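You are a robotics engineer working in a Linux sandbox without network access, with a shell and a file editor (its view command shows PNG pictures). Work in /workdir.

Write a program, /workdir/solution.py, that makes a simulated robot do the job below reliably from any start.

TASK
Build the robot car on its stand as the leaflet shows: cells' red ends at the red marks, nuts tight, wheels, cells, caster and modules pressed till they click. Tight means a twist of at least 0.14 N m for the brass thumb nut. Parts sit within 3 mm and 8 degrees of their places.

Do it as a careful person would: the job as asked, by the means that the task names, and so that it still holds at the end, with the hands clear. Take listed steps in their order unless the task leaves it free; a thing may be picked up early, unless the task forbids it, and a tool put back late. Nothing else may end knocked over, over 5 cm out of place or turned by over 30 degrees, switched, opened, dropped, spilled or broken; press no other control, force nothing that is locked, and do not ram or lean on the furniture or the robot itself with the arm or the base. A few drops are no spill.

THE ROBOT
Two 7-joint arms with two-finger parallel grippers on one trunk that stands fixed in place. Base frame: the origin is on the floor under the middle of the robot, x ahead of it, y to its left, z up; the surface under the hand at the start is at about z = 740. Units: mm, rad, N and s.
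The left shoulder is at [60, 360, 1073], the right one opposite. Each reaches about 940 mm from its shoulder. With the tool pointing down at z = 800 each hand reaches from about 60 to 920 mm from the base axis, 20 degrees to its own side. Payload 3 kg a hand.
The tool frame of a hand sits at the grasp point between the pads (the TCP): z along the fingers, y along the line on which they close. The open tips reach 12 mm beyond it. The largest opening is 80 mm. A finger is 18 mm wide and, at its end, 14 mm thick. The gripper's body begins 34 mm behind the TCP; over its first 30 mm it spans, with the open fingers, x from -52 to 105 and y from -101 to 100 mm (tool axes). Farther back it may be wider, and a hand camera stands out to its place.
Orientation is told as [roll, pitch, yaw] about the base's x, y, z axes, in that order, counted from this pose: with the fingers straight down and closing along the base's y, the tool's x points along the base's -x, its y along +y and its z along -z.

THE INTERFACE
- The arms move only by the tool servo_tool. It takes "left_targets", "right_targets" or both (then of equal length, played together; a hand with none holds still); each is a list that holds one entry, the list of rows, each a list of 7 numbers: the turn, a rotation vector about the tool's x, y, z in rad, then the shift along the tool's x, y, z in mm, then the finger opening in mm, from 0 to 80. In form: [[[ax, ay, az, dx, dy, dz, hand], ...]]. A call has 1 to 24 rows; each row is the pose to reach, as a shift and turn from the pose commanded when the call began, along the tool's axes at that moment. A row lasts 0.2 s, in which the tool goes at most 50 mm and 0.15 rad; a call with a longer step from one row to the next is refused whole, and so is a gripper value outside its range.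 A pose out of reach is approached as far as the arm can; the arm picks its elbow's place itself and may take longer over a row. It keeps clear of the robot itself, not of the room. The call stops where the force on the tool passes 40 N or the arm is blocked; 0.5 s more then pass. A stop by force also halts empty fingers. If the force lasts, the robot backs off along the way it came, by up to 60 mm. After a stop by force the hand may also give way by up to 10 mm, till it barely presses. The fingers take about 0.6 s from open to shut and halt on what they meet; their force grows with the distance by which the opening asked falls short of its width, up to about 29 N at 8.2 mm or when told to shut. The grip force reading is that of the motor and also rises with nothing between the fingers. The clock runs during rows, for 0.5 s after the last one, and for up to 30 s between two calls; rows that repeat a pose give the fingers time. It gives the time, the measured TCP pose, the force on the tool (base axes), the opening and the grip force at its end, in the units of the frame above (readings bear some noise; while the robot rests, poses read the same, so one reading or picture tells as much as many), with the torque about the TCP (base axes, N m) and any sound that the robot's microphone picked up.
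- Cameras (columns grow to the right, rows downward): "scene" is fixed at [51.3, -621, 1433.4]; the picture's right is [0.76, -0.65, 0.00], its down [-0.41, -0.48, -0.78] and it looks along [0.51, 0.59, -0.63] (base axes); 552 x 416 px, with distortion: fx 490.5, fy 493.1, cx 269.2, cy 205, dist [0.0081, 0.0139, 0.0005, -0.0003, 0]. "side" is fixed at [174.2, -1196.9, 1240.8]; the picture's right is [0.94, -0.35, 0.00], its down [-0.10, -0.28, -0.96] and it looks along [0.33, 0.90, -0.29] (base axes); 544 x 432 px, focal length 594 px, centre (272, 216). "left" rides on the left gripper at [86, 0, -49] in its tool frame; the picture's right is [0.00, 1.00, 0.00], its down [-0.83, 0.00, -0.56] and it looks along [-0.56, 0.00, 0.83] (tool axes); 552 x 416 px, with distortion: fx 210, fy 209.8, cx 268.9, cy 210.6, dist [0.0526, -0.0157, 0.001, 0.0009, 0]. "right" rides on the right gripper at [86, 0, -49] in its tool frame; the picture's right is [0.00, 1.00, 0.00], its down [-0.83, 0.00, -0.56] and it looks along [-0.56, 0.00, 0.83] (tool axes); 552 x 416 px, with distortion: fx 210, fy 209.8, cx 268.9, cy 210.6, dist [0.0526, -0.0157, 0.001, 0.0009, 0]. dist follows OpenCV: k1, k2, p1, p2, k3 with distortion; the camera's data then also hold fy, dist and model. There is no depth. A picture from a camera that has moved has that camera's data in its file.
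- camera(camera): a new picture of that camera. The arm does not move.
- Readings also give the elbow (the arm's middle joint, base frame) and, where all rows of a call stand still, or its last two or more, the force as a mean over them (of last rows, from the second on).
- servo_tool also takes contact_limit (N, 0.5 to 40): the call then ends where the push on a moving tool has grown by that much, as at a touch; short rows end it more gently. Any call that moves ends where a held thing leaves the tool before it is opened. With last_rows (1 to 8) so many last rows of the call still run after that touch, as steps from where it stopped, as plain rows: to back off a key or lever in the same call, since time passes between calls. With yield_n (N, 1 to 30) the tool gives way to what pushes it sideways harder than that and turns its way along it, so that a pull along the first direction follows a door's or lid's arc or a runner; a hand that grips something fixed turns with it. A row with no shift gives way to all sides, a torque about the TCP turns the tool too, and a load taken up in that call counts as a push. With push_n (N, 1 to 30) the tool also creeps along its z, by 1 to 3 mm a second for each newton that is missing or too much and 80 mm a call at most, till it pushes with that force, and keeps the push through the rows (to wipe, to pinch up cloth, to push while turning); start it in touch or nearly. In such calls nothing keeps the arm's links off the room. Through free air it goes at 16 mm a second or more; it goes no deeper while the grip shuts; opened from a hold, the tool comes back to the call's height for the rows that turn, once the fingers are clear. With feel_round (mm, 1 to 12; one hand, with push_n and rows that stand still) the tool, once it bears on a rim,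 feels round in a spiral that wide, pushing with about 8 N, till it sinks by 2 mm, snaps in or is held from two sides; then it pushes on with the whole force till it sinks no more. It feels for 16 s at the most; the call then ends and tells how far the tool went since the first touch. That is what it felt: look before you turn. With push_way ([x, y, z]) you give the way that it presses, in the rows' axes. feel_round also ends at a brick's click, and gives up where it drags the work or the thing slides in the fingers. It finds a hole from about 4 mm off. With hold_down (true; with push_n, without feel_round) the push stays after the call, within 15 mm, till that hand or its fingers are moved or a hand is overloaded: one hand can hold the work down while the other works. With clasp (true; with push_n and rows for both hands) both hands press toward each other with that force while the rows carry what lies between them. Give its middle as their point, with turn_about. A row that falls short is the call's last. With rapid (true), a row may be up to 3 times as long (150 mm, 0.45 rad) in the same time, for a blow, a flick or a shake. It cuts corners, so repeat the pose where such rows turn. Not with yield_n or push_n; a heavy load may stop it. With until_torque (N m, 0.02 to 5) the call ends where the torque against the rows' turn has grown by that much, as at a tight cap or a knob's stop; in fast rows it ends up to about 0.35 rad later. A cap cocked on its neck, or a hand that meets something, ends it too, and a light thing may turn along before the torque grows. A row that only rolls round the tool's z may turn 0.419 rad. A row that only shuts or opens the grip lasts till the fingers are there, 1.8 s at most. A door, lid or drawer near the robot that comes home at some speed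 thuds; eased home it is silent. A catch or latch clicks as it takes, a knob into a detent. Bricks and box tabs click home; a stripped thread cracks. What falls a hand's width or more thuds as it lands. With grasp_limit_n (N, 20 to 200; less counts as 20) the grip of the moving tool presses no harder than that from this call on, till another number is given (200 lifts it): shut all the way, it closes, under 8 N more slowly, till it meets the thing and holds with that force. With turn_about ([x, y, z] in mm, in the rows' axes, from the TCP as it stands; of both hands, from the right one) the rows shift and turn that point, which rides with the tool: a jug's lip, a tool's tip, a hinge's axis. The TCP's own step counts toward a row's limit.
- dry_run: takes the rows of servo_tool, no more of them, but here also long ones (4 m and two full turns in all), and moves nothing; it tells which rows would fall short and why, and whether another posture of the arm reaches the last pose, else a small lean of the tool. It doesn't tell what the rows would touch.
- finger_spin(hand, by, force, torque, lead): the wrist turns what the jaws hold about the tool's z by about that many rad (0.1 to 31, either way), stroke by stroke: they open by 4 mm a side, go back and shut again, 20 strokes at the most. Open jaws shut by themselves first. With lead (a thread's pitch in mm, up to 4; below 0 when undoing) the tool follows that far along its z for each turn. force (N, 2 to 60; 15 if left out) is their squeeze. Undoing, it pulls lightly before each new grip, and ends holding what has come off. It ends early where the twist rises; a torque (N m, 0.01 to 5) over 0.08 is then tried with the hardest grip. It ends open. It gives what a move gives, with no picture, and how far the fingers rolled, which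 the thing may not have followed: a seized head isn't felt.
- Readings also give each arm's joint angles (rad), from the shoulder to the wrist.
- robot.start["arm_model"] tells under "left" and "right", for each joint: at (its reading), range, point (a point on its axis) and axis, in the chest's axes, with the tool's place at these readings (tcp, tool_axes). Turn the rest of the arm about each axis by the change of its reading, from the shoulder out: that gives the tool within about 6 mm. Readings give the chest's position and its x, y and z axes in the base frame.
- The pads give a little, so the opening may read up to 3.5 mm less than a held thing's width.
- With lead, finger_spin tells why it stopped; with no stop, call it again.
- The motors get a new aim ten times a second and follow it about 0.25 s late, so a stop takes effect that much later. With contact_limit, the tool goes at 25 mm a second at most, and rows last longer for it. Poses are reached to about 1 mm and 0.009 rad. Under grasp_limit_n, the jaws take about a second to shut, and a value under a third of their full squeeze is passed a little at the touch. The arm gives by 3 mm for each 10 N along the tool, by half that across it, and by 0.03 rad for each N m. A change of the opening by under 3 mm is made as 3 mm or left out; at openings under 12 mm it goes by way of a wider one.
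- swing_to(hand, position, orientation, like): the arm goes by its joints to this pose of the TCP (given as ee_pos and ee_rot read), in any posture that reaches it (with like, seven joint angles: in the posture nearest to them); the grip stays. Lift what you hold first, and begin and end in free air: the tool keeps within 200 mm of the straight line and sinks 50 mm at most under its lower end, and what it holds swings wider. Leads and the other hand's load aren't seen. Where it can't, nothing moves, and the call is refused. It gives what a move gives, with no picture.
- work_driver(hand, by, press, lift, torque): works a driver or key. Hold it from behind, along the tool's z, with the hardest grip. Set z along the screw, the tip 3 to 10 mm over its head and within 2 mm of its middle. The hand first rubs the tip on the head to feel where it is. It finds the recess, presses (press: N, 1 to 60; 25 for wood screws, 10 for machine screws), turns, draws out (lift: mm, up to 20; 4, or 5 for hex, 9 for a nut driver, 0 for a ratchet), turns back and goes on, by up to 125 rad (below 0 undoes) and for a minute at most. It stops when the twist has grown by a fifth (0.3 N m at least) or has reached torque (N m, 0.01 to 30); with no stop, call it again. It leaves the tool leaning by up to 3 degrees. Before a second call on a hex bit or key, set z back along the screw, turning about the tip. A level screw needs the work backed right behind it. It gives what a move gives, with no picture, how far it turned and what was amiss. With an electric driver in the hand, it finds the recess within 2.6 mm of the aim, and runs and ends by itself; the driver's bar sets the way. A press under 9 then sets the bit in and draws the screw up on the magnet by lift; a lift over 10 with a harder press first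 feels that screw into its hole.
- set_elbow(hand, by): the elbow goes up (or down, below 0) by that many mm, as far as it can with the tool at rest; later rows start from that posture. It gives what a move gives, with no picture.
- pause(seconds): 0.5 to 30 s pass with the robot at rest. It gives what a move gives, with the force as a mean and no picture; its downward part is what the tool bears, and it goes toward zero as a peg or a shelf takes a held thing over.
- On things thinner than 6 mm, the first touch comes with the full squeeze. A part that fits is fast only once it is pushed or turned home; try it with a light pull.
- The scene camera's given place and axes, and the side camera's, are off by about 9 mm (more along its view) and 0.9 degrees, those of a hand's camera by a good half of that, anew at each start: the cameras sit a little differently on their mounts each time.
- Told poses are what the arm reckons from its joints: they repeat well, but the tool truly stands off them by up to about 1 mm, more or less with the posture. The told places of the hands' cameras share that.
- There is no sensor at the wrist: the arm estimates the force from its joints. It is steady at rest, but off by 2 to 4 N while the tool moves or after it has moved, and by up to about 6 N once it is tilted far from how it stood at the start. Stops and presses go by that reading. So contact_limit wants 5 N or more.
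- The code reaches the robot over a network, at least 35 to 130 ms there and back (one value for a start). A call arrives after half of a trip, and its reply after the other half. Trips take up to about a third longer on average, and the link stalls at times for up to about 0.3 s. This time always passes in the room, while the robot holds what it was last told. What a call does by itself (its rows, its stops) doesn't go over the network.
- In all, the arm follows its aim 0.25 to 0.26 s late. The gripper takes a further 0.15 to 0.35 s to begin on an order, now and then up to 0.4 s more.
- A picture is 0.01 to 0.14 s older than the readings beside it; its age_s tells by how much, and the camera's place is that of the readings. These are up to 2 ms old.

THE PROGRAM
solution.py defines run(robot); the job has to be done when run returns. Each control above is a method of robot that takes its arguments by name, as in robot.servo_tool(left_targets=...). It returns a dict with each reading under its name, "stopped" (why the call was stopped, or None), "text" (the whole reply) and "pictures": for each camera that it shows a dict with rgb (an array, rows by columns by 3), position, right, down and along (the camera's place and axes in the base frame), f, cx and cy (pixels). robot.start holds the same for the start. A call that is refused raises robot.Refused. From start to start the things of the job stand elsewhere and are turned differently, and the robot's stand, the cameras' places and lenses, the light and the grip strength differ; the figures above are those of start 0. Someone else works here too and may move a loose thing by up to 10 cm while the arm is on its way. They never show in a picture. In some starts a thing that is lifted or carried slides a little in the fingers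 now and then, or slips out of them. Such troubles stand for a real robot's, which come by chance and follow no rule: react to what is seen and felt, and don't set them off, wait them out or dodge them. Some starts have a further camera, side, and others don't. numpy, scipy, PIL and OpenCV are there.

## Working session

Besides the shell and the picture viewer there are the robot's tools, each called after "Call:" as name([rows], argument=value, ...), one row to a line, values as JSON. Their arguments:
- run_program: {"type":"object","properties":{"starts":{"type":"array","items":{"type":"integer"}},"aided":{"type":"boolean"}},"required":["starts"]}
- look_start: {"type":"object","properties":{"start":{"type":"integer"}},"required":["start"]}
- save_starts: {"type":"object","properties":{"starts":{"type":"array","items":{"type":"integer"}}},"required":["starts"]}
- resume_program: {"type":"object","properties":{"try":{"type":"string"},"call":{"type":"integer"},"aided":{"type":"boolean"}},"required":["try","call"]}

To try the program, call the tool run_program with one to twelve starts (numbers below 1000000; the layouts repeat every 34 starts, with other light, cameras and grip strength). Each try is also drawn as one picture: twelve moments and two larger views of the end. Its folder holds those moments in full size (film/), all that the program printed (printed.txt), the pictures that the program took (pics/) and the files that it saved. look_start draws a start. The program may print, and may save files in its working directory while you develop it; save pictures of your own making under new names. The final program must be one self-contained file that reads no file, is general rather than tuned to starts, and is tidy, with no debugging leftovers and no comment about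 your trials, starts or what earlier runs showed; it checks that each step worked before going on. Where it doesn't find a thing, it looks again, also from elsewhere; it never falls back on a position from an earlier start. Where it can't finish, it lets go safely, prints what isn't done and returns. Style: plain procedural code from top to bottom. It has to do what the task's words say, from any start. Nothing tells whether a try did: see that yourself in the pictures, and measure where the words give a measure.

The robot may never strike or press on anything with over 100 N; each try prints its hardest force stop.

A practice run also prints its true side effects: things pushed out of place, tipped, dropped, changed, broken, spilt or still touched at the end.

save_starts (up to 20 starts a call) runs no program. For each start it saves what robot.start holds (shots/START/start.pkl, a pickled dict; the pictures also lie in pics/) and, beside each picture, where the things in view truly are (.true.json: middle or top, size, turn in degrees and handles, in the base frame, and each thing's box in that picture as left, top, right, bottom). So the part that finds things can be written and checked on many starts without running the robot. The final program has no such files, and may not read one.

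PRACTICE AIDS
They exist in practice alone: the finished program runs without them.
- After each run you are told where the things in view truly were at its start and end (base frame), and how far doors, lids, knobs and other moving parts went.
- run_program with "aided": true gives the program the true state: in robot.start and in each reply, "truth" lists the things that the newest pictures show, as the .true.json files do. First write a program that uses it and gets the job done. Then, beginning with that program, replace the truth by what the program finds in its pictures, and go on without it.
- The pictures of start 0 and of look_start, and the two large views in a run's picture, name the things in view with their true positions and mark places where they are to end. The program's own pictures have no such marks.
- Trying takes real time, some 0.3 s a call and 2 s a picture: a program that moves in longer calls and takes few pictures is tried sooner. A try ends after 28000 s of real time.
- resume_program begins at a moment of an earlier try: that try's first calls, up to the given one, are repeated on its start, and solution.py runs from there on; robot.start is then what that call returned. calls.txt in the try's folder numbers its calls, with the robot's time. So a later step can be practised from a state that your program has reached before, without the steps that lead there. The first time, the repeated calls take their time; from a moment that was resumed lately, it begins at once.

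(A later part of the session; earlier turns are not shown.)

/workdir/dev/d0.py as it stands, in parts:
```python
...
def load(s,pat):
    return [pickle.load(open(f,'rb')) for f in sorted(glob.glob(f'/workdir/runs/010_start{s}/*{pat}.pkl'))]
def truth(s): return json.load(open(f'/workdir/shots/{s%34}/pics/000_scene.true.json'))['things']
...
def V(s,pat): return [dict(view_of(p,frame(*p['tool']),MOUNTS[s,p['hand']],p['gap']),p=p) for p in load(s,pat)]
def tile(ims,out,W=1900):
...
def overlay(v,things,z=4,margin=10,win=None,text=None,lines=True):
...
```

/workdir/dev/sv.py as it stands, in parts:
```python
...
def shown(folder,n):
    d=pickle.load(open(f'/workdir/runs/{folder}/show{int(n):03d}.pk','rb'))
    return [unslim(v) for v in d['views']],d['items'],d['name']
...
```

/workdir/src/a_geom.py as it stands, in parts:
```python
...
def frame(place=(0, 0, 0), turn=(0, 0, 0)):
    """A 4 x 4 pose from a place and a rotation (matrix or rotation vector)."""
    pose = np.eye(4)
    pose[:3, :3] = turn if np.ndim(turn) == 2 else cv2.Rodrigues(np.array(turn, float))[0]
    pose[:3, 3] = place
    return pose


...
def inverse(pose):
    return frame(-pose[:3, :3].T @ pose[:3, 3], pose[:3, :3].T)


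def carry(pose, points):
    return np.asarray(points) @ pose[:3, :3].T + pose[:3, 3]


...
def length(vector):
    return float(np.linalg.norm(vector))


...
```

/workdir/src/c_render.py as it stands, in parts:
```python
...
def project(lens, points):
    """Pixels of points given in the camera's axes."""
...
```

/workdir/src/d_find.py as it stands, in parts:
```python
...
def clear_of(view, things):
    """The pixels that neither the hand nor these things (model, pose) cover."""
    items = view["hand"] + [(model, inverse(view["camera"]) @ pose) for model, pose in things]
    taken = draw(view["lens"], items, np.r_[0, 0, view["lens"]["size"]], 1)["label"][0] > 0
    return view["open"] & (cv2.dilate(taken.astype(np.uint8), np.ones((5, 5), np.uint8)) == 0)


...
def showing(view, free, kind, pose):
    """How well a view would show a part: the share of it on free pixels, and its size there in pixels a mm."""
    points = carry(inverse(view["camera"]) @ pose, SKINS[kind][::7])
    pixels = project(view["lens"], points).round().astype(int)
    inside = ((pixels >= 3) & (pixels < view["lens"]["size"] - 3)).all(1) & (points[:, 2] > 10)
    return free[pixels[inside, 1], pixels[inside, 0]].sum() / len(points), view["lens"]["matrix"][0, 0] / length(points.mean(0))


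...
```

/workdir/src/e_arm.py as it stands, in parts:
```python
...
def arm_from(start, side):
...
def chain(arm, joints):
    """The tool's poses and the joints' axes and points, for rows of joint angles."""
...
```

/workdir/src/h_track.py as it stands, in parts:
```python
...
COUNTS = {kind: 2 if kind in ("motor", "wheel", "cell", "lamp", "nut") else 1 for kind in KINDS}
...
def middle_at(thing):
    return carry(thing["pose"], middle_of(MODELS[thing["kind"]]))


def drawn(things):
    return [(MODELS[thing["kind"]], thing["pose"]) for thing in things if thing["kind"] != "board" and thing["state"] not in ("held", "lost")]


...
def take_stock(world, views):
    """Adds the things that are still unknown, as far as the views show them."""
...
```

Call:
run_program(starts=[23,24,25,26,27,28,29,30,31,32,33])

```text
start 23: the program ran to its end; ended at 36 s after 31 calls; force stops 0; side effects: none; picture: runs/013_start23/film.png
truly, at the start (base frame, mm): gear motor middle [479.0, 319.0, 751.0], turned -22.0 degrees; gear motor middle [482.0, -3.0, 751.0], turned -32.0 degrees; upper deck middle [682.0, 204.0, 762.0], turned -85.0 degrees; lithium cell middle [610.0, 322.0, 757.0], turned 30.0 degrees; lithium cell middle [499.0, 222.0, 749.0], turned 143.0 degrees; ball caster middle [705.0, 292.0, 760.0], turned 71.0 degrees; car wheel middle [734.0, 463.0, 750.0], turned -22.0 degrees; car wheel middle [766.0, -186.0, 750.0], turned -93.0 degrees; brass thumb nut middle [779.0, 62.0, 747.0], turned 126.0 degrees; brass thumb nut middle [693.0, -67.0, 747.0], turned -44.0 degrees; car controller middle [416.0, -230.0, 747.0], turned -7.0 degrees; steering servo middle [739.0, -377.0, 747.0], turned -168.0 degrees; headlamp middle [743.0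, -54.0, 746.0], turned -65.0 degrees; headlamp middle [531.0, -145.0, 746.0], turned -95.0 degrees; car buzzer middle [729.0, -307.0, 747.0], turned -31.0 degrees; radio module middle [792.0, -298.0, 744.0], turned 167.0 degrees
truly, at the end (base frame, mm): gear motor middle [479.0, 319.0, 751.0], turned -22.0 degrees; gear motor middle [482.0, -3.0, 751.0], turned -32.0 degrees; upper deck middle [682.0, 204.0, 762.0], turned -85.0 degrees; lithium cell middle [610.0, 322.0, 757.0], turned 30.0 degrees; lithium cell middle [499.0, 222.0, 749.0], turned 143.0 degrees; ball caster middle [705.0, 292.0, 760.0], turned 71.0 degrees; car wheel middle [734.0, 463.0, 750.0], turned -22.0 degrees; car wheel middle [766.0, -186.0, 750.0], turned -93.0 degrees; brass thumb nut middle [779.0, 62.0, 747.0], turned 126.0 degrees; brass thumb nut middle [693.0, -67.0, 747.0], turned -44.0 degrees; car controller middle [416.0, -230.0, 747.0], turned -7.0 degrees; steering servo middle [739.0, -377.0, 747.0], turned -168.0 degrees; headlamp middle [743.0, -54.0, 746.0], turned -65.0 degrees; headlamp middle [531.0, -145.0, 746.0], turned -95.0 degrees; car buzzer middle [729.0, -307.0, 747.0], turned -31.0 degrees; radio module middle [792.0, -298.0, 744.0], turned 167.0 degrees

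start 24: the program ran to its end; ended at 36 s after 31 calls; force stops 0; side effects: none; picture: runs/013_start24/film.png
truly, at the start (base frame, mm): gear motor middle [657.0, 378.0, 751.0], turned 23.0 degrees; gear motor middle [610.0, -214.0, 751.0], turned -29.0 degrees; upper deck middle [732.0, 152.0, 762.0], turned -87.0 degrees; lithium cell middle [536.0, 262.0, 749.0], turned 93.0 degrees; lithium cell middle [683.0, 233.0, 755.0], turned -87.0 degrees; ball caster middle [787.0, 296.0, 760.0], turned 79.0 degrees; car wheel middle [881.0, 376.0, 750.0], turned -167.0 degrees; car wheel middle [726.0, -246.0, 750.0], turned 76.0 degrees; brass thumb nut middle [822.0, -90.0, 747.0], turned 35.0 degrees; brass thumb nut middle [825.0, -313.0, 747.0], turned 37.0 degrees; car controller middle [535.0, -493.0, 747.0], turned 173.0 degrees; steering servo middle [686.0, -332.0, 747.0], turned -12.0 degrees; headlamp middle [753.0, -357.0, 746.0], turned -123.0 degrees; headlamp middle [859.0, -468.0, 746.0], turned -104.0 degrees; car buzzer middle [448.0, -278.0, 747.0], turned 146.0 degrees; radio module middle [836.0, -242.0, 744.0], turned -125.0 degrees
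truly, at the end (base frame, mm): gear motor middle [657.0, 378.0, 751.0], turned 23.0 degrees; gear motor middle [610.0, -214.0, 751.0], turned -29.0 degrees; upper deck middle [732.0, 152.0, 762.0], turned -87.0 degrees; lithium cell middle [536.0, 262.0, 749.0], turned 93.0 degrees; lithium cell middle [683.0, 233.0, 755.0], turned -87.0 degrees; ball caster middle [787.0, 296.0, 760.0], turned 79.0 degrees; car wheel middle [881.0, 376.0, 750.0], turned -167.0 degrees; car wheel middle [726.0, -246.0, 750.0], turned 76.0 degrees; brass thumb nut middle [822.0, -90.0, 747.0], turned 35.0 degrees; brass thumb nut middle [825.0, -313.0, 747.0], turned 37.0 degrees; car controller middle [535.0, -493.0, 747.0], turned 173.0 degrees; steering servo middle [686.0, -332.0, 747.0], turned -12.0 degrees; headlamp middle [753.0, -357.0, 746.0], turned -123.0 degrees; headlamp middle [859.0, -468.0, 746.0], turned -104.0 degrees; car buzzer middle [448.0, -278.0, 747.0], turned 146.0 degrees; radio module middle [836.0, -242.0, 744.0], turned -125.0 degrees

start 25: the program ran to its end; ended at 37 s after 31 calls; force stops 0; side effects: none; picture: runs/013_start25/film.png
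truly, at the start (base frame, mm): gear motor middle [691.0, 347.0, 751.0], turned 35.0 degrees; gear motor middle [649.0, -184.0, 751.0], turned 12.0 degrees; upper deck middle [801.0, 99.0, 762.0], turned -99.0 degrees; lithium cell middle [704.0, 251.0, 753.0], turned -99.0 degrees; lithium cell middle [551.0, 225.0, 749.0], turned -112.0 degrees; ball caster middle [837.0, 206.0, 760.0], turned 56.0 degrees; car wheel middle [848.0, 410.0, 750.0], turned -49.0 degrees; car wheel middle [768.0, -211.0, 750.0], turned -122.0 degrees; brass thumb nut middle [849.0, -209.0, 747.0], turned -17.0 degrees; brass thumb nut middle [868.0, -285.0, 747.0], turned -112.0 degrees; car controller middle [518.0, -65.0, 747.0], turned 111.0 degrees; steering servo middle [890.0, -537.0, 747.0], turned 127.0 degrees; headlamp middle [858.0, -380.0, 746.0], turned 55.0 degrees; headlamp middle [899.0, -174.0, 746.0], turned -119.0 degrees; car buzzer middle [717.0, -341.0, 747.0], turned 138.0 degrees; radio module middle [933.0, -304.0, 744.0], turned 23.0 degrees
truly, at the end (base frame, mm): gear motor middle [691.0, 347.0, 751.0], turned 35.0 degrees; gear motor middle [649.0, -184.0, 751.0], turned 12.0 degrees; upper deck middle [801.0, 99.0, 762.0], turned -99.0 degrees; lithium cell middle [704.0, 251.0, 753.0], turned -99.0 degrees; lithium cell middle [551.0, 225.0, 749.0], turned -112.0 degrees; ball caster middle [837.0, 206.0, 760.0], turned 56.0 degrees; car wheel middle [848.0, 410.0, 750.0], turned -49.0 degrees; car wheel middle [768.0, -211.0, 750.0], turned -122.0 degrees; brass thumb nut middle [849.0, -209.0, 747.0], turned -17.0 degrees; brass thumb nut middle [868.0, -285.0, 747.0], turned -112.0 degrees; car controller middle [518.0, -65.0, 747.0], turned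 111.0 degrees; steering servo middle [890.0, -537.0, 747.0], turned 127.0 degrees; headlamp middle [858.0, -380.0, 746.0], turned 55.0 degrees; headlamp middle [899.0, -174.0, 746.0], turned -119.0 degrees; car buzzer middle [717.0, -341.0, 747.0], turned 138.0 degrees; radio module middle [933.0, -304.0, 744.0], turned 23.0 degrees

start 26: the program ran to its end; ended at 36 s after 31 calls; force stops 0; side effects: none; picture: runs/013_start26/film.png
truly, at the start (base frame, mm): gear motor middle [676.0, 378.0, 751.0], turned 1.0 degrees; gear motor middle [558.0, -117.0, 751.0], turned 19.0 degrees; upper deck middle [693.0, 128.0, 762.0], turned -101.0 degrees; lithium cell middle [702.0, 261.0, 756.0], turned -82.0 degrees; lithium cell middle [417.0, 223.0, 749.0], turned 146.0 degrees; ball caster middle [787.0, 259.0, 760.0], turned 101.0 degrees; car wheel middle [735.0, 451.0, 750.0], turned 161.0 degrees; car wheel middle [657.0, -127.0, 750.0], turned -21.0 degrees; brass thumb nut middle [801.0, -88.0, 747.0], turned 36.0 degrees; brass thumb nut middle [795.0, -204.0, 747.0], turned -35.0 degrees; car controller middle [418.0, -118.0, 747.0], turned -143.0 degrees; steering servo middle [668.0, -398.0, 747.0], turned 98.0 degrees; headlamp middle [698.0, -217.0, 746.0], turned 147.0 degrees; headlamp middle [850.0, -273.0, 746.0], turned 17.0 degrees; car buzzer middle [627.0, -263.0, 747.0], turned -20.0 degrees; radio module middle [723.0, -391.0, 744.0], turned -100.0 degrees
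truly, at the end (base frame, mm): gear motor middle [676.0, 378.0, 751.0], turned 1.0 degrees; gear motor middle [558.0, -117.0, 751.0], turned 19.0 degrees; upper deck middle [693.0, 128.0, 762.0], turned -101.0 degrees; lithium cell middle [702.0, 261.0, 756.0], turned -82.0 degrees; lithium cell middle [417.0, 223.0, 749.0], turned 146.0 degrees; ball caster middle [787.0, 259.0, 760.0], turned 101.0 degrees; car wheel middle [735.0, 451.0, 750.0], turned 161.0 degrees; car wheel middle [657.0, -127.0, 750.0], turned -21.0 degrees; brass thumb nut middle [801.0, -88.0, 747.0], turned 36.0 degrees; brass thumb nut middle [795.0, -204.0, 747.0], turned -35.0 degrees; car controller middle [418.0, -118.0, 747.0], turned -143.0 degrees; steering servo middle [668.0, -398.0, 747.0], turned 98.0 degrees; headlamp middle [698.0, -217.0, 746.0], turned 147.0 degrees; headlamp middle [850.0, -273.0, 746.0], turned 17.0 degrees; car buzzer middle [627.0, -263.0, 747.0], turned -20.0 degrees; radio module middle [723.0, -391.0, 744.0], turned -100.0 degrees

start 27: the program ran to its end; ended at 36 s after 31 calls; force stops 0; side effects: none; picture: runs/013_start27/film.png
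truly, at the start (base frame, mm): gear motor middle [479.0, 291.0, 751.0], turned -36.0 degrees; gear motor middle [677.0, -295.0, 751.0], turned 0.0 degrees; upper deck middle [716.0, 131.0, 762.0], turned -90.0 degrees; lithium cell middle [593.0, 274.0, 753.0], turned 82.0 degrees; lithium cell middle [527.0, 168.0, 749.0], turned 84.0 degrees; ball caster middle [764.0, 300.0, 754.0], turned 57.0 degrees; car wheel middle [583.0, 387.0, 750.0], turned -146.0 degrees; car wheel middle [729.0, -183.0, 750.0], turned -59.0 degrees; brass thumb nut middle [801.0, -168.0, 747.0], turned 94.0 degrees; brass thumb nut middle [790.0, -289.0, 747.0], turned -109.0 degrees; car controller middle [934.0, -442.0, 747.0], turned 69.0 degrees; steering servo middle [725.0, -363.0, 747.0], turned 127.0 degrees; headlamp middle [440.0, -403.0, 746.0], turned -154.0 degrees; headlamp middle [564.0, -356.0, 746.0], turned -118.0 degrees; car buzzer middle [782.0, -403.0, 747.0], turned -83.0 degrees; radio module middle [775.0, -451.0, 744.0], turned -57.0 degrees
truly, at the end (base frame, mm): gear motor middle [479.0, 291.0, 751.0], turned -36.0 degrees; gear motor middle [677.0, -295.0, 751.0], turned 0.0 degrees; upper deck middle [716.0, 131.0, 762.0], turned -90.0 degrees; lithium cell middle [593.0, 274.0, 753.0], turned 82.0 degrees; lithium cell middle [527.0, 168.0, 749.0], turned 84.0 degrees; ball caster middle [764.0, 300.0, 754.0], turned 57.0 degrees; car wheel middle [583.0, 387.0, 750.0], turned -146.0 degrees; car wheel middle [729.0, -183.0, 750.0], turned -59.0 degrees; brass thumb nut middle [801.0, -168.0, 747.0], turned 94.0 degrees; brass thumb nut middle [790.0, -289.0, 747.0], turned -109.0 degrees; car controller middle [934.0, -442.0, 747.0], turned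 69.0 degrees; steering servo middle [725.0, -363.0, 747.0], turned 127.0 degrees; headlamp middle [440.0, -403.0, 746.0], turned -154.0 degrees; headlamp middle [564.0, -356.0, 746.0], turned -118.0 degrees; car buzzer middle [782.0, -403.0, 747.0], turned -83.0 degrees; radio module middle [775.0, -451.0, 744.0], turned -57.0 degrees

start 28: the program ran to its end; ended at 38 s after 31 calls; force stops 0; side effects: none; picture: runs/013_start28/film.png
truly, at the start (base frame, mm): gear motor middle [516.0, 439.0, 751.0], turned -23.0 degrees; gear motor middle [687.0, -59.0, 751.0], turned 13.0 degrees; upper deck middle [687.0, 247.0, 762.0], turned -88.0 degrees; lithium cell middle [587.0, 374.0, 755.0], turned -14.0 degrees; lithium cell middle [399.0, 249.0, 749.0], turned -85.0 degrees; ball caster middle [701.0, 353.0, 760.0], turned -109.0 degrees; car wheel middle [753.0, 483.0, 750.0], turned -161.0 degrees; car wheel middle [671.0, -164.0, 750.0], turned -124.0 degrees; brass thumb nut middle [753.0, -31.0, 747.0], turned 32.0 degrees; brass thumb nut middle [800.0, -150.0, 747.0], turned 63.0 degrees; car controller middle [868.0, -291.0, 747.0], turned 27.0 degrees; steering servo middle [743.0, -322.0, 747.0], turned 143.0 degrees; headlamp middle [491.0, -229.0, 746.0], turned -94.0 degrees; headlamp middle [565.0, -273.0, 746.0], turned -152.0 degrees; car buzzer middle [794.0, -50.0, 747.0], turned -177.0 degrees; radio module middle [632.0, -266.0, 744.0], turned 12.0 degrees
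truly, at the end (base frame, mm): gear motor middle [516.0, 439.0, 751.0], turned -23.0 degrees; gear motor middle [687.0, -59.0, 751.0], turned 13.0 degrees; upper deck middle [687.0, 247.0, 762.0], turned -88.0 degrees; lithium cell middle [587.0, 374.0, 755.0], turned -14.0 degrees; lithium cell middle [399.0, 249.0, 749.0], turned -85.0 degrees; ball caster middle [701.0, 353.0, 760.0], turned -109.0 degrees; car wheel middle [753.0, 483.0, 750.0], turned -161.0 degrees; car wheel middle [671.0, -164.0, 750.0], turned -124.0 degrees; brass thumb nut middle [753.0, -31.0, 747.0], turned 32.0 degrees; brass thumb nut middle [800.0, -150.0, 747.0], turned 63.0 degrees; car controller middle [868.0, -291.0, 747.0], turned 27.0 degrees; steering servo middle [743.0, -322.0, 747.0], turned 143.0 degrees; headlamp middle [491.0, -229.0, 746.0], turned -94.0 degrees; headlamp middle [565.0, -273.0, 746.0], turned -152.0 degrees; car buzzer middle [794.0, -50.0, 747.0], turned -177.0 degrees; radio module middle [632.0, -266.0, 744.0], turned 12.0 degrees

start 29: the program ran to its end; ended at 38 s after 31 calls; force stops 0; side effects: none; picture: runs/013_start29/film.png
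truly, at the start (base frame, mm): gear motor middle [574.0, 384.0, 751.0], turned -6.0 degrees; gear motor middle [724.0, -217.0, 751.0], turned 14.0 degrees; upper deck middle [703.0, 163.0, 762.0], turned -73.0 degrees; lithium cell middle [623.0, 274.0, 755.0], turned -73.0 degrees; lithium cell middle [636.0, 230.0, 755.0], turned -73.0 degrees; ball caster middle [702.0, 264.0, 760.0], turned -124.0 degrees; car wheel middle [803.0, 462.0, 750.0], turned 86.0 degrees; car wheel middle [824.0, -198.0, 750.0], turned 67.0 degrees; brass thumb nut middle [847.0, -58.0, 747.0], turned -160.0 degrees; brass thumb nut middle [847.0, -265.0, 747.0], turned -172.0 degrees; car controller middle [535.0, -192.0, 747.0], turned 121.0 degrees; steering servo middle [899.0, -447.0, 747.0], turned -66.0 degrees; headlamp middle [589.0, -408.0, 746.0], turned 156.0 degrees; headlamp middle [767.0, -111.0, 746.0], turned -8.0 degrees; car buzzer middle [726.0, -164.0, 747.0], turned -63.0 degrees; radio module middle [928.0, -343.0, 744.0], turned 119.0 degrees
truly, at the end (base frame, mm): gear motor middle [574.0, 384.0, 751.0], turned -6.0 degrees; gear motor middle [724.0, -217.0, 751.0], turned 14.0 degrees; upper deck middle [703.0, 163.0, 762.0], turned -73.0 degrees; lithium cell middle [623.0, 274.0, 755.0], turned -73.0 degrees; lithium cell middle [636.0, 230.0, 755.0], turned -73.0 degrees; ball caster middle [702.0, 264.0, 760.0], turned -124.0 degrees; car wheel middle [803.0, 462.0, 750.0], turned 86.0 degrees; car wheel middle [824.0, -198.0, 750.0], turned 67.0 degrees; brass thumb nut middle [847.0, -58.0, 747.0], turned -160.0 degrees; brass thumb nut middle [847.0, -265.0, 747.0], turned -172.0 degrees; car controller middle [535.0, -192.0, 747.0], turned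 121.0 degrees; steering servo middle [899.0, -447.0, 747.0], turned -66.0 degrees; headlamp middle [589.0, -408.0, 746.0], turned 156.0 degrees; headlamp middle [767.0, -111.0, 746.0], turned -8.0 degrees; car buzzer middle [726.0, -164.0, 747.0], turned -63.0 degrees; radio module middle [928.0, -343.0, 744.0], turned 119.0 degrees

start 30: the program ran to its end; ended at 36 s after 31 calls; force stops 0; side effects: none; picture: runs/013_start30/film.png
truly, at the start (base frame, mm): gear motor middle [761.0, 324.0, 751.0], turned 7.0 degrees; gear motor middle [707.0, -228.0, 751.0], turned 7.0 degrees; upper deck middle [623.0, 109.0, 762.0], turned -114.0 degrees; lithium cell middle [634.0, 245.0, 755.0], turned -114.0 degrees; lithium cell middle [616.0, 204.0, 755.0], turned -114.0 degrees; ball caster middle [680.0, 191.0, 760.0], turned 97.0 degrees; car wheel middle [942.0, 324.0, 750.0], turned 52.0 degrees; car wheel middle [792.0, -174.0, 750.0], turned -107.0 degrees; brass thumb nut middle [890.0, -264.0, 747.0], turned 160.0 degrees; brass thumb nut middle [843.0, -357.0, 747.0], turned 74.0 degrees; car controller middle [552.0, -187.0, 747.0], turned 176.0 degrees; steering servo middle [779.0, -341.0, 747.0], turned 34.0 degrees; headlamp middle [611.0, -83.0, 746.0], turned 8.0 degrees; headlamp middle [915.0, -317.0, 746.0], turned -34.0 degrees; car buzzer middle [805.0, -243.0, 747.0], turned -64.0 degrees; radio module middle [885.0, -473.0, 744.0], turned -86.0 degrees
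truly, at the end (base frame, mm): gear motor middle [761.0, 324.0, 751.0], turned 7.0 degrees; gear motor middle [707.0, -228.0, 751.0], turned 7.0 degrees; upper deck middle [623.0, 109.0, 762.0], turned -114.0 degrees; lithium cell middle [634.0, 245.0, 755.0], turned -114.0 degrees; lithium cell middle [616.0, 204.0, 755.0], turned -114.0 degrees; ball caster middle [680.0, 191.0, 760.0], turned 97.0 degrees; car wheel middle [942.0, 324.0, 750.0], turned 52.0 degrees; car wheel middle [792.0, -174.0, 750.0], turned -107.0 degrees; brass thumb nut middle [890.0, -264.0, 747.0], turned 160.0 degrees; brass thumb nut middle [843.0, -357.0, 747.0], turned 74.0 degrees; car controller middle [552.0, -187.0, 747.0], turned 176.0 degrees; steering servo middle [779.0, -341.0, 747.0], turned 34.0 degrees; headlamp middle [611.0, -83.0, 746.0], turned 8.0 degrees; headlamp middle [915.0, -317.0, 746.0], turned -34.0 degrees; car buzzer middle [805.0, -243.0, 747.0], turned -64.0 degrees; radio module middle [885.0, -473.0, 744.0], turned -86.0 degrees

start 31: the program ran to its end; ended at 37 s after 31 calls; force stops 0; side effects: none; picture: runs/013_start31/film.png
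truly, at the start (base frame, mm): gear motor middle [623.0, 337.0, 751.0], turned -34.0 degrees; gear motor middle [653.0, -278.0, 751.0], turned 17.0 degrees; upper deck middle [682.0, 114.0, 762.0], turned -107.0 degrees; lithium cell middle [743.0, 220.0, 755.0], turned 149.0 degrees; lithium cell middle [431.0, 188.0, 749.0], turned 153.0 degrees; ball caster middle [795.0, 213.0, 760.0], turned -135.0 degrees; car wheel middle [669.0, 454.0, 750.0], turned 157.0 degrees; car wheel middle [680.0, -160.0, 750.0], turned 117.0 degrees; brass thumb nut middle [772.0, -116.0, 747.0], turned -162.0 degrees; brass thumb nut middle [776.0, -174.0, 747.0], turned -52.0 degrees; car controller middle [533.0, -465.0, 747.0], turned -81.0 degrees; steering servo middle [743.0, -354.0, 747.0], turned 60.0 degrees; headlamp middle [748.0, -482.0, 746.0], turned 152.0 degrees; headlamp middle [440.0, -394.0, 746.0], turned 12.0 degrees; car buzzer middle [671.0, -493.0, 747.0], turned -12.0 degrees; radio module middle [728.0, -421.0, 744.0], turned 45.0 degrees
truly, at the end (base frame, mm): gear motor middle [623.0, 337.0, 751.0], turned -34.0 degrees; gear motor middle [653.0, -278.0, 751.0], turned 17.0 degrees; upper deck middle [682.0, 114.0, 762.0], turned -107.0 degrees; lithium cell middle [743.0, 220.0, 755.0], turned 149.0 degrees; lithium cell middle [431.0, 188.0, 749.0], turned 153.0 degrees; ball caster middle [795.0, 213.0, 760.0], turned -135.0 degrees; car wheel middle [669.0, 454.0, 750.0], turned 157.0 degrees; car wheel middle [680.0, -160.0, 750.0], turned 117.0 degrees; brass thumb nut middle [772.0, -116.0, 747.0], turned -162.0 degrees; brass thumb nut middle [776.0, -174.0, 747.0], turned -52.0 degrees; car controller middle [533.0, -465.0, 747.0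], turned -81.0 degrees; steering servo middle [743.0, -354.0, 747.0], turned 60.0 degrees; headlamp middle [748.0, -482.0, 746.0], turned 152.0 degrees; headlamp middle [440.0, -394.0, 746.0], turned 12.0 degrees; car buzzer middle [671.0, -493.0, 747.0], turned -12.0 degrees; radio module middle [728.0, -421.0, 744.0], turned 45.0 degrees

start 32: the program ran to its end; ended at 36 s after 31 calls; force stops 0; side effects: none; picture: runs/013_start32/film.png
truly, at the start (base frame, mm): gear motor middle [513.0, 347.0, 751.0], turned -25.0 degrees; gear motor middle [588.0, -223.0, 751.0], turned 4.0 degrees; upper deck middle [667.0, 131.0, 762.0], turned -90.0 degrees; lithium cell middle [554.0, 268.0, 753.0], turned 90.0 degrees; lithium cell middle [496.0, 187.0, 749.0], turned -155.0 degrees; ball caster middle [664.0, 218.0, 760.0], turned 98.0 degrees; car wheel middle [773.0, 366.0, 750.0], turned 166.0 degrees; car wheel middle [685.0, -232.0, 750.0], turned -26.0 degrees; brass thumb nut middle [803.0, -216.0, 747.0], turned 54.0 degrees; brass thumb nut middle [771.0, -276.0, 747.0], turned 35.0 degrees; car controller middle [505.0, -12.0, 747.0], turned -98.0 degrees; steering servo middle [670.0, -435.0, 747.0], turned -11.0 degrees; headlamp middle [499.0, -365.0, 746.0], turned -154.0 degrees; headlamp middle [711.0, -489.0, 746.0], turned 79.0 degrees; car buzzer middle [552.0, -172.0, 747.0], turned 93.0 degrees; radio module middle [622.0, -372.0, 744.0], turned 47.0 degrees
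truly, at the end (base frame, mm): gear motor middle [513.0, 347.0, 751.0], turned -25.0 degrees; gear motor middle [588.0, -223.0, 751.0], turned 4.0 degrees; upper deck middle [667.0, 131.0, 762.0], turned -90.0 degrees; lithium cell middle [554.0, 268.0, 753.0], turned 90.0 degrees; lithium cell middle [496.0, 187.0, 749.0], turned -155.0 degrees; ball caster middle [664.0, 218.0, 760.0], turned 98.0 degrees; car wheel middle [773.0, 366.0, 750.0], turned 166.0 degrees; car wheel middle [685.0, -232.0, 750.0], turned -26.0 degrees; brass thumb nut middle [803.0, -216.0, 747.0], turned 54.0 degrees; brass thumb nut middle [771.0, -276.0, 747.0], turned 35.0 degrees; car controller middle [505.0, -12.0, 747.0], turned -98.0 degrees; steering servo middle [670.0, -435.0, 747.0], turned -11.0 degrees; headlamp middle [499.0, -365.0, 746.0], turned -154.0 degrees; headlamp middle [711.0, -489.0, 746.0], turned 79.0 degrees; car buzzer middle [552.0, -172.0, 747.0], turned 93.0 degrees; radio module middle [622.0, -372.0, 744.0], turned 47.0 degrees

start 33: the program ran to its end; ended at 36 s after 31 calls; force stops 0; side effects: none; picture: runs/013_start33/film.png
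truly, at the start (base frame, mm): gear motor middle [511.0, 430.0, 751.0], turned 12.0 degrees; gear motor middle [603.0, -145.0, 751.0], turned -15.0 degrees; upper deck middle [636.0, 236.0, 762.0], turned -94.0 degrees; lithium cell middle [558.0, 365.0, 755.0], turned -81.0 degrees; lithium cell middle [596.0, 322.0, 755.0], turned -94.0 degrees; ball caster middle [705.0, 378.0, 760.0], turned 49.0 degrees; car wheel middle [838.0, 507.0, 750.0], turned 163.0 degrees; car wheel middle [702.0, -148.0, 750.0], turned -97.0 degrees; brass thumb nut middle [707.0, -61.0, 747.0], turned -3.0 degrees; brass thumb nut middle [784.0, -21.0, 747.0], turned -105.0 degrees; car controller middle [624.0, -341.0, 747.0], turned 98.0 degrees; steering servo middle [528.0, 21.0, 747.0], turned -155.0 degrees; headlamp middle [910.0, -292.0, 746.0], turned 86.0 degrees; headlamp middle [475.0, -320.0, 746.0], turned -166.0 degrees; car buzzer middle [867.0, -351.0, 747.0], turned 124.0 degrees; radio module middle [880.0, -252.0, 744.0], turned -158.0 degrees
truly, at the end (base frame, mm): gear motor middle [511.0, 430.0, 751.0], turned 12.0 degrees; gear motor middle [603.0, -145.0, 751.0], turned -15.0 degrees; upper deck middle [636.0, 236.0, 762.0], turned -94.0 degrees; lithium cell middle [558.0, 365.0, 755.0], turned -81.0 degrees; lithium cell middle [596.0, 322.0, 755.0], turned -94.0 degrees; ball caster middle [705.0, 378.0, 760.0], turned 49.0 degrees; car wheel middle [838.0, 507.0, 750.0], turned 163.0 degrees; car wheel middle [702.0, -148.0, 750.0], turned -97.0 degrees; brass thumb nut middle [707.0, -61.0, 747.0], turned -3.0 degrees; brass thumb nut middle [784.0, -21.0, 747.0], turned -105.0 degrees; car controller middle [624.0, -341.0, 747.0], turned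 98.0 degrees; steering servo middle [528.0, 21.0, 747.0], turned -155.0 degrees; headlamp middle [910.0, -292.0, 746.0], turned 86.0 degrees; headlamp middle [475.0, -320.0, 746.0], turned -166.0 degrees; car buzzer middle [867.0, -351.0, 747.0], turned 124.0 degrees; radio module middle [880.0, -252.0, 744.0], turned -158.0 degrees
```

```bash
cd /workdir/dev && cat > t20.py <<'EOF'
# survey check on all layouts -> wS.pkl
from sv import *
NAME={'motor':'gear motor','deck':'upper deck','cell':'lithium cell','caster':'ball caster','wheel':'car wheel','nut':'brass thumb nut','controller':'car controller','servo':'steering servo','lamp':'headlamp','buzzer':'car buzzer','radio':'radio module'}
def survey_views(s): return V(s,'survey') if s<12 else shown(f'0{12 if s<23 else 13}_start{s}',1)[0]
def fresh(s):
    st=pickle.load(open(f'/workdir/shots/{s}/start.pkl','rb'));w={'arms':{h:arm_from(st,h) for h in('left','right')},'things':[]}
    for a in w['arms'].values(): a.update(joints=a['parked'].copy(),opening=80.,tool=chain(a,a['parked'][None])[0][0])
    return w
def world_of(s):
    w=fresh(s);d=pickle.load(open(f'/workdir/dev/w{s}.pkl','rb'));w.update(d);return w
def errors(w,s):
    out=[]
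    for t in w['things']:
        if t['kind'] in NAME:
            e=min(length(middle_at(t)-x['centre']) for x in truth(s) if x['name']==NAME[t['kind']])
            if e>3.5: out.append(f"{t['kind']} {e:.0f}")
    out+=[f'MISSING {k}' for k,c in COUNTS.items() if c!=sum(t['kind']==k for t in w['things'])]
    return out
if __name__=='__main__':
  for s in map(int,sys.argv[1:]):
    w=fresh(s);t0=time.time();take_stock(w,survey_views(s));print(s,', '.join(errors(w,s)),f'T={time.time()-t0:.0f}',flush=True)
    pickle.dump({k:v for k,v in w.items() if k!='arms'},open(f'w{s}.pkl','wb'))
EOF
export OMP_NUM_THREADS=1 OPENBLAS_NUM_THREADS=1; (python t20.py $(seq 0 2 33) > /tmp/a.txt &  python t20.py $(seq 1 2 33) > /tmp/b.txt; wait); sort -n /tmp/a.txt /tmp/b.txt
```

```text
0 caster 4 T=17
1  T=17
2  T=16
3 nut 4, caster 7 T=15
4  T=16
5  T=16
6  T=15
7 nut 4, caster 4 T=15
8  T=16
9 MISSING caster T=15
10 wheel 21 T=18
11 cell 9 T=17
12  T=16
13 cell 4 T=18
14 motor 14, MISSING caster T=16
15 lamp 6, MISSING cell T=16
16 cell 4, lamp 4, caster 7 T=17
17  T=17
18 caster 5 T=23
19 controller 4, lamp 6, nut 4 T=17
20 lamp 4, lamp 6, nut 4, caster 4 T=18
21 caster 6, MISSING buzzer T=18
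22 motor 4, wheel 20 T=24
23 wheel 4 T=18
24 lamp 6 T=20
25 cell 4 T=20
26  T=19
27 controller 4 T=19
28 wheel 24 T=16
29  T=19
30 motor 4, wheel 9, caster 4 T=16
31 wheel 19, MISSING caster T=23
32  T=19
33  T=17
```

```bash
cd /workdir/dev && cat > t21.py <<'EOF'
from t20 import *
ims=[]
for a in sys.argv[1:]:
    s,kind=a.split(':');s=int(s);w=world_of(s);vs=survey_views(s);frees=[clear_of(v,[]) for v in vs]
    tr=[np.array(x['centre']) for x in truth(s) if x['name']==NAME[kind]];mine=[t for t in w['things'] if t['kind']==kind]
    c=max(tr,key=lambda c:min([length(c-middle_at(t)) for t in mine] or [0]));T=frame(c)
    order=sorted(range(len(vs)),key=lambda k:-(lambda a:a[0]**2*a[1])(showing(vs[k],frees[k],kind,T)))
    for k in order[:2]:
        p=project(vs[k]['lens'],carry(inverse(vs[k]['camera']),c))[0].astype(int);win=np.clip(np.r_[p-38,p+38],0,[552,416,552,416])
        ims.append(overlay(vs[k],drawn(w['things']),3,win=win,text=f'{a} v{k}'))
tile(ims,'a',1400)
EOF
python t21.py 9:caster 14:caster 31:caster 3:caster 16:caster 10:wheel 22:wheel 28:wheel 31:wheel 15:cell 21:buzzer 24:lamp
```

```text
(no output)
```

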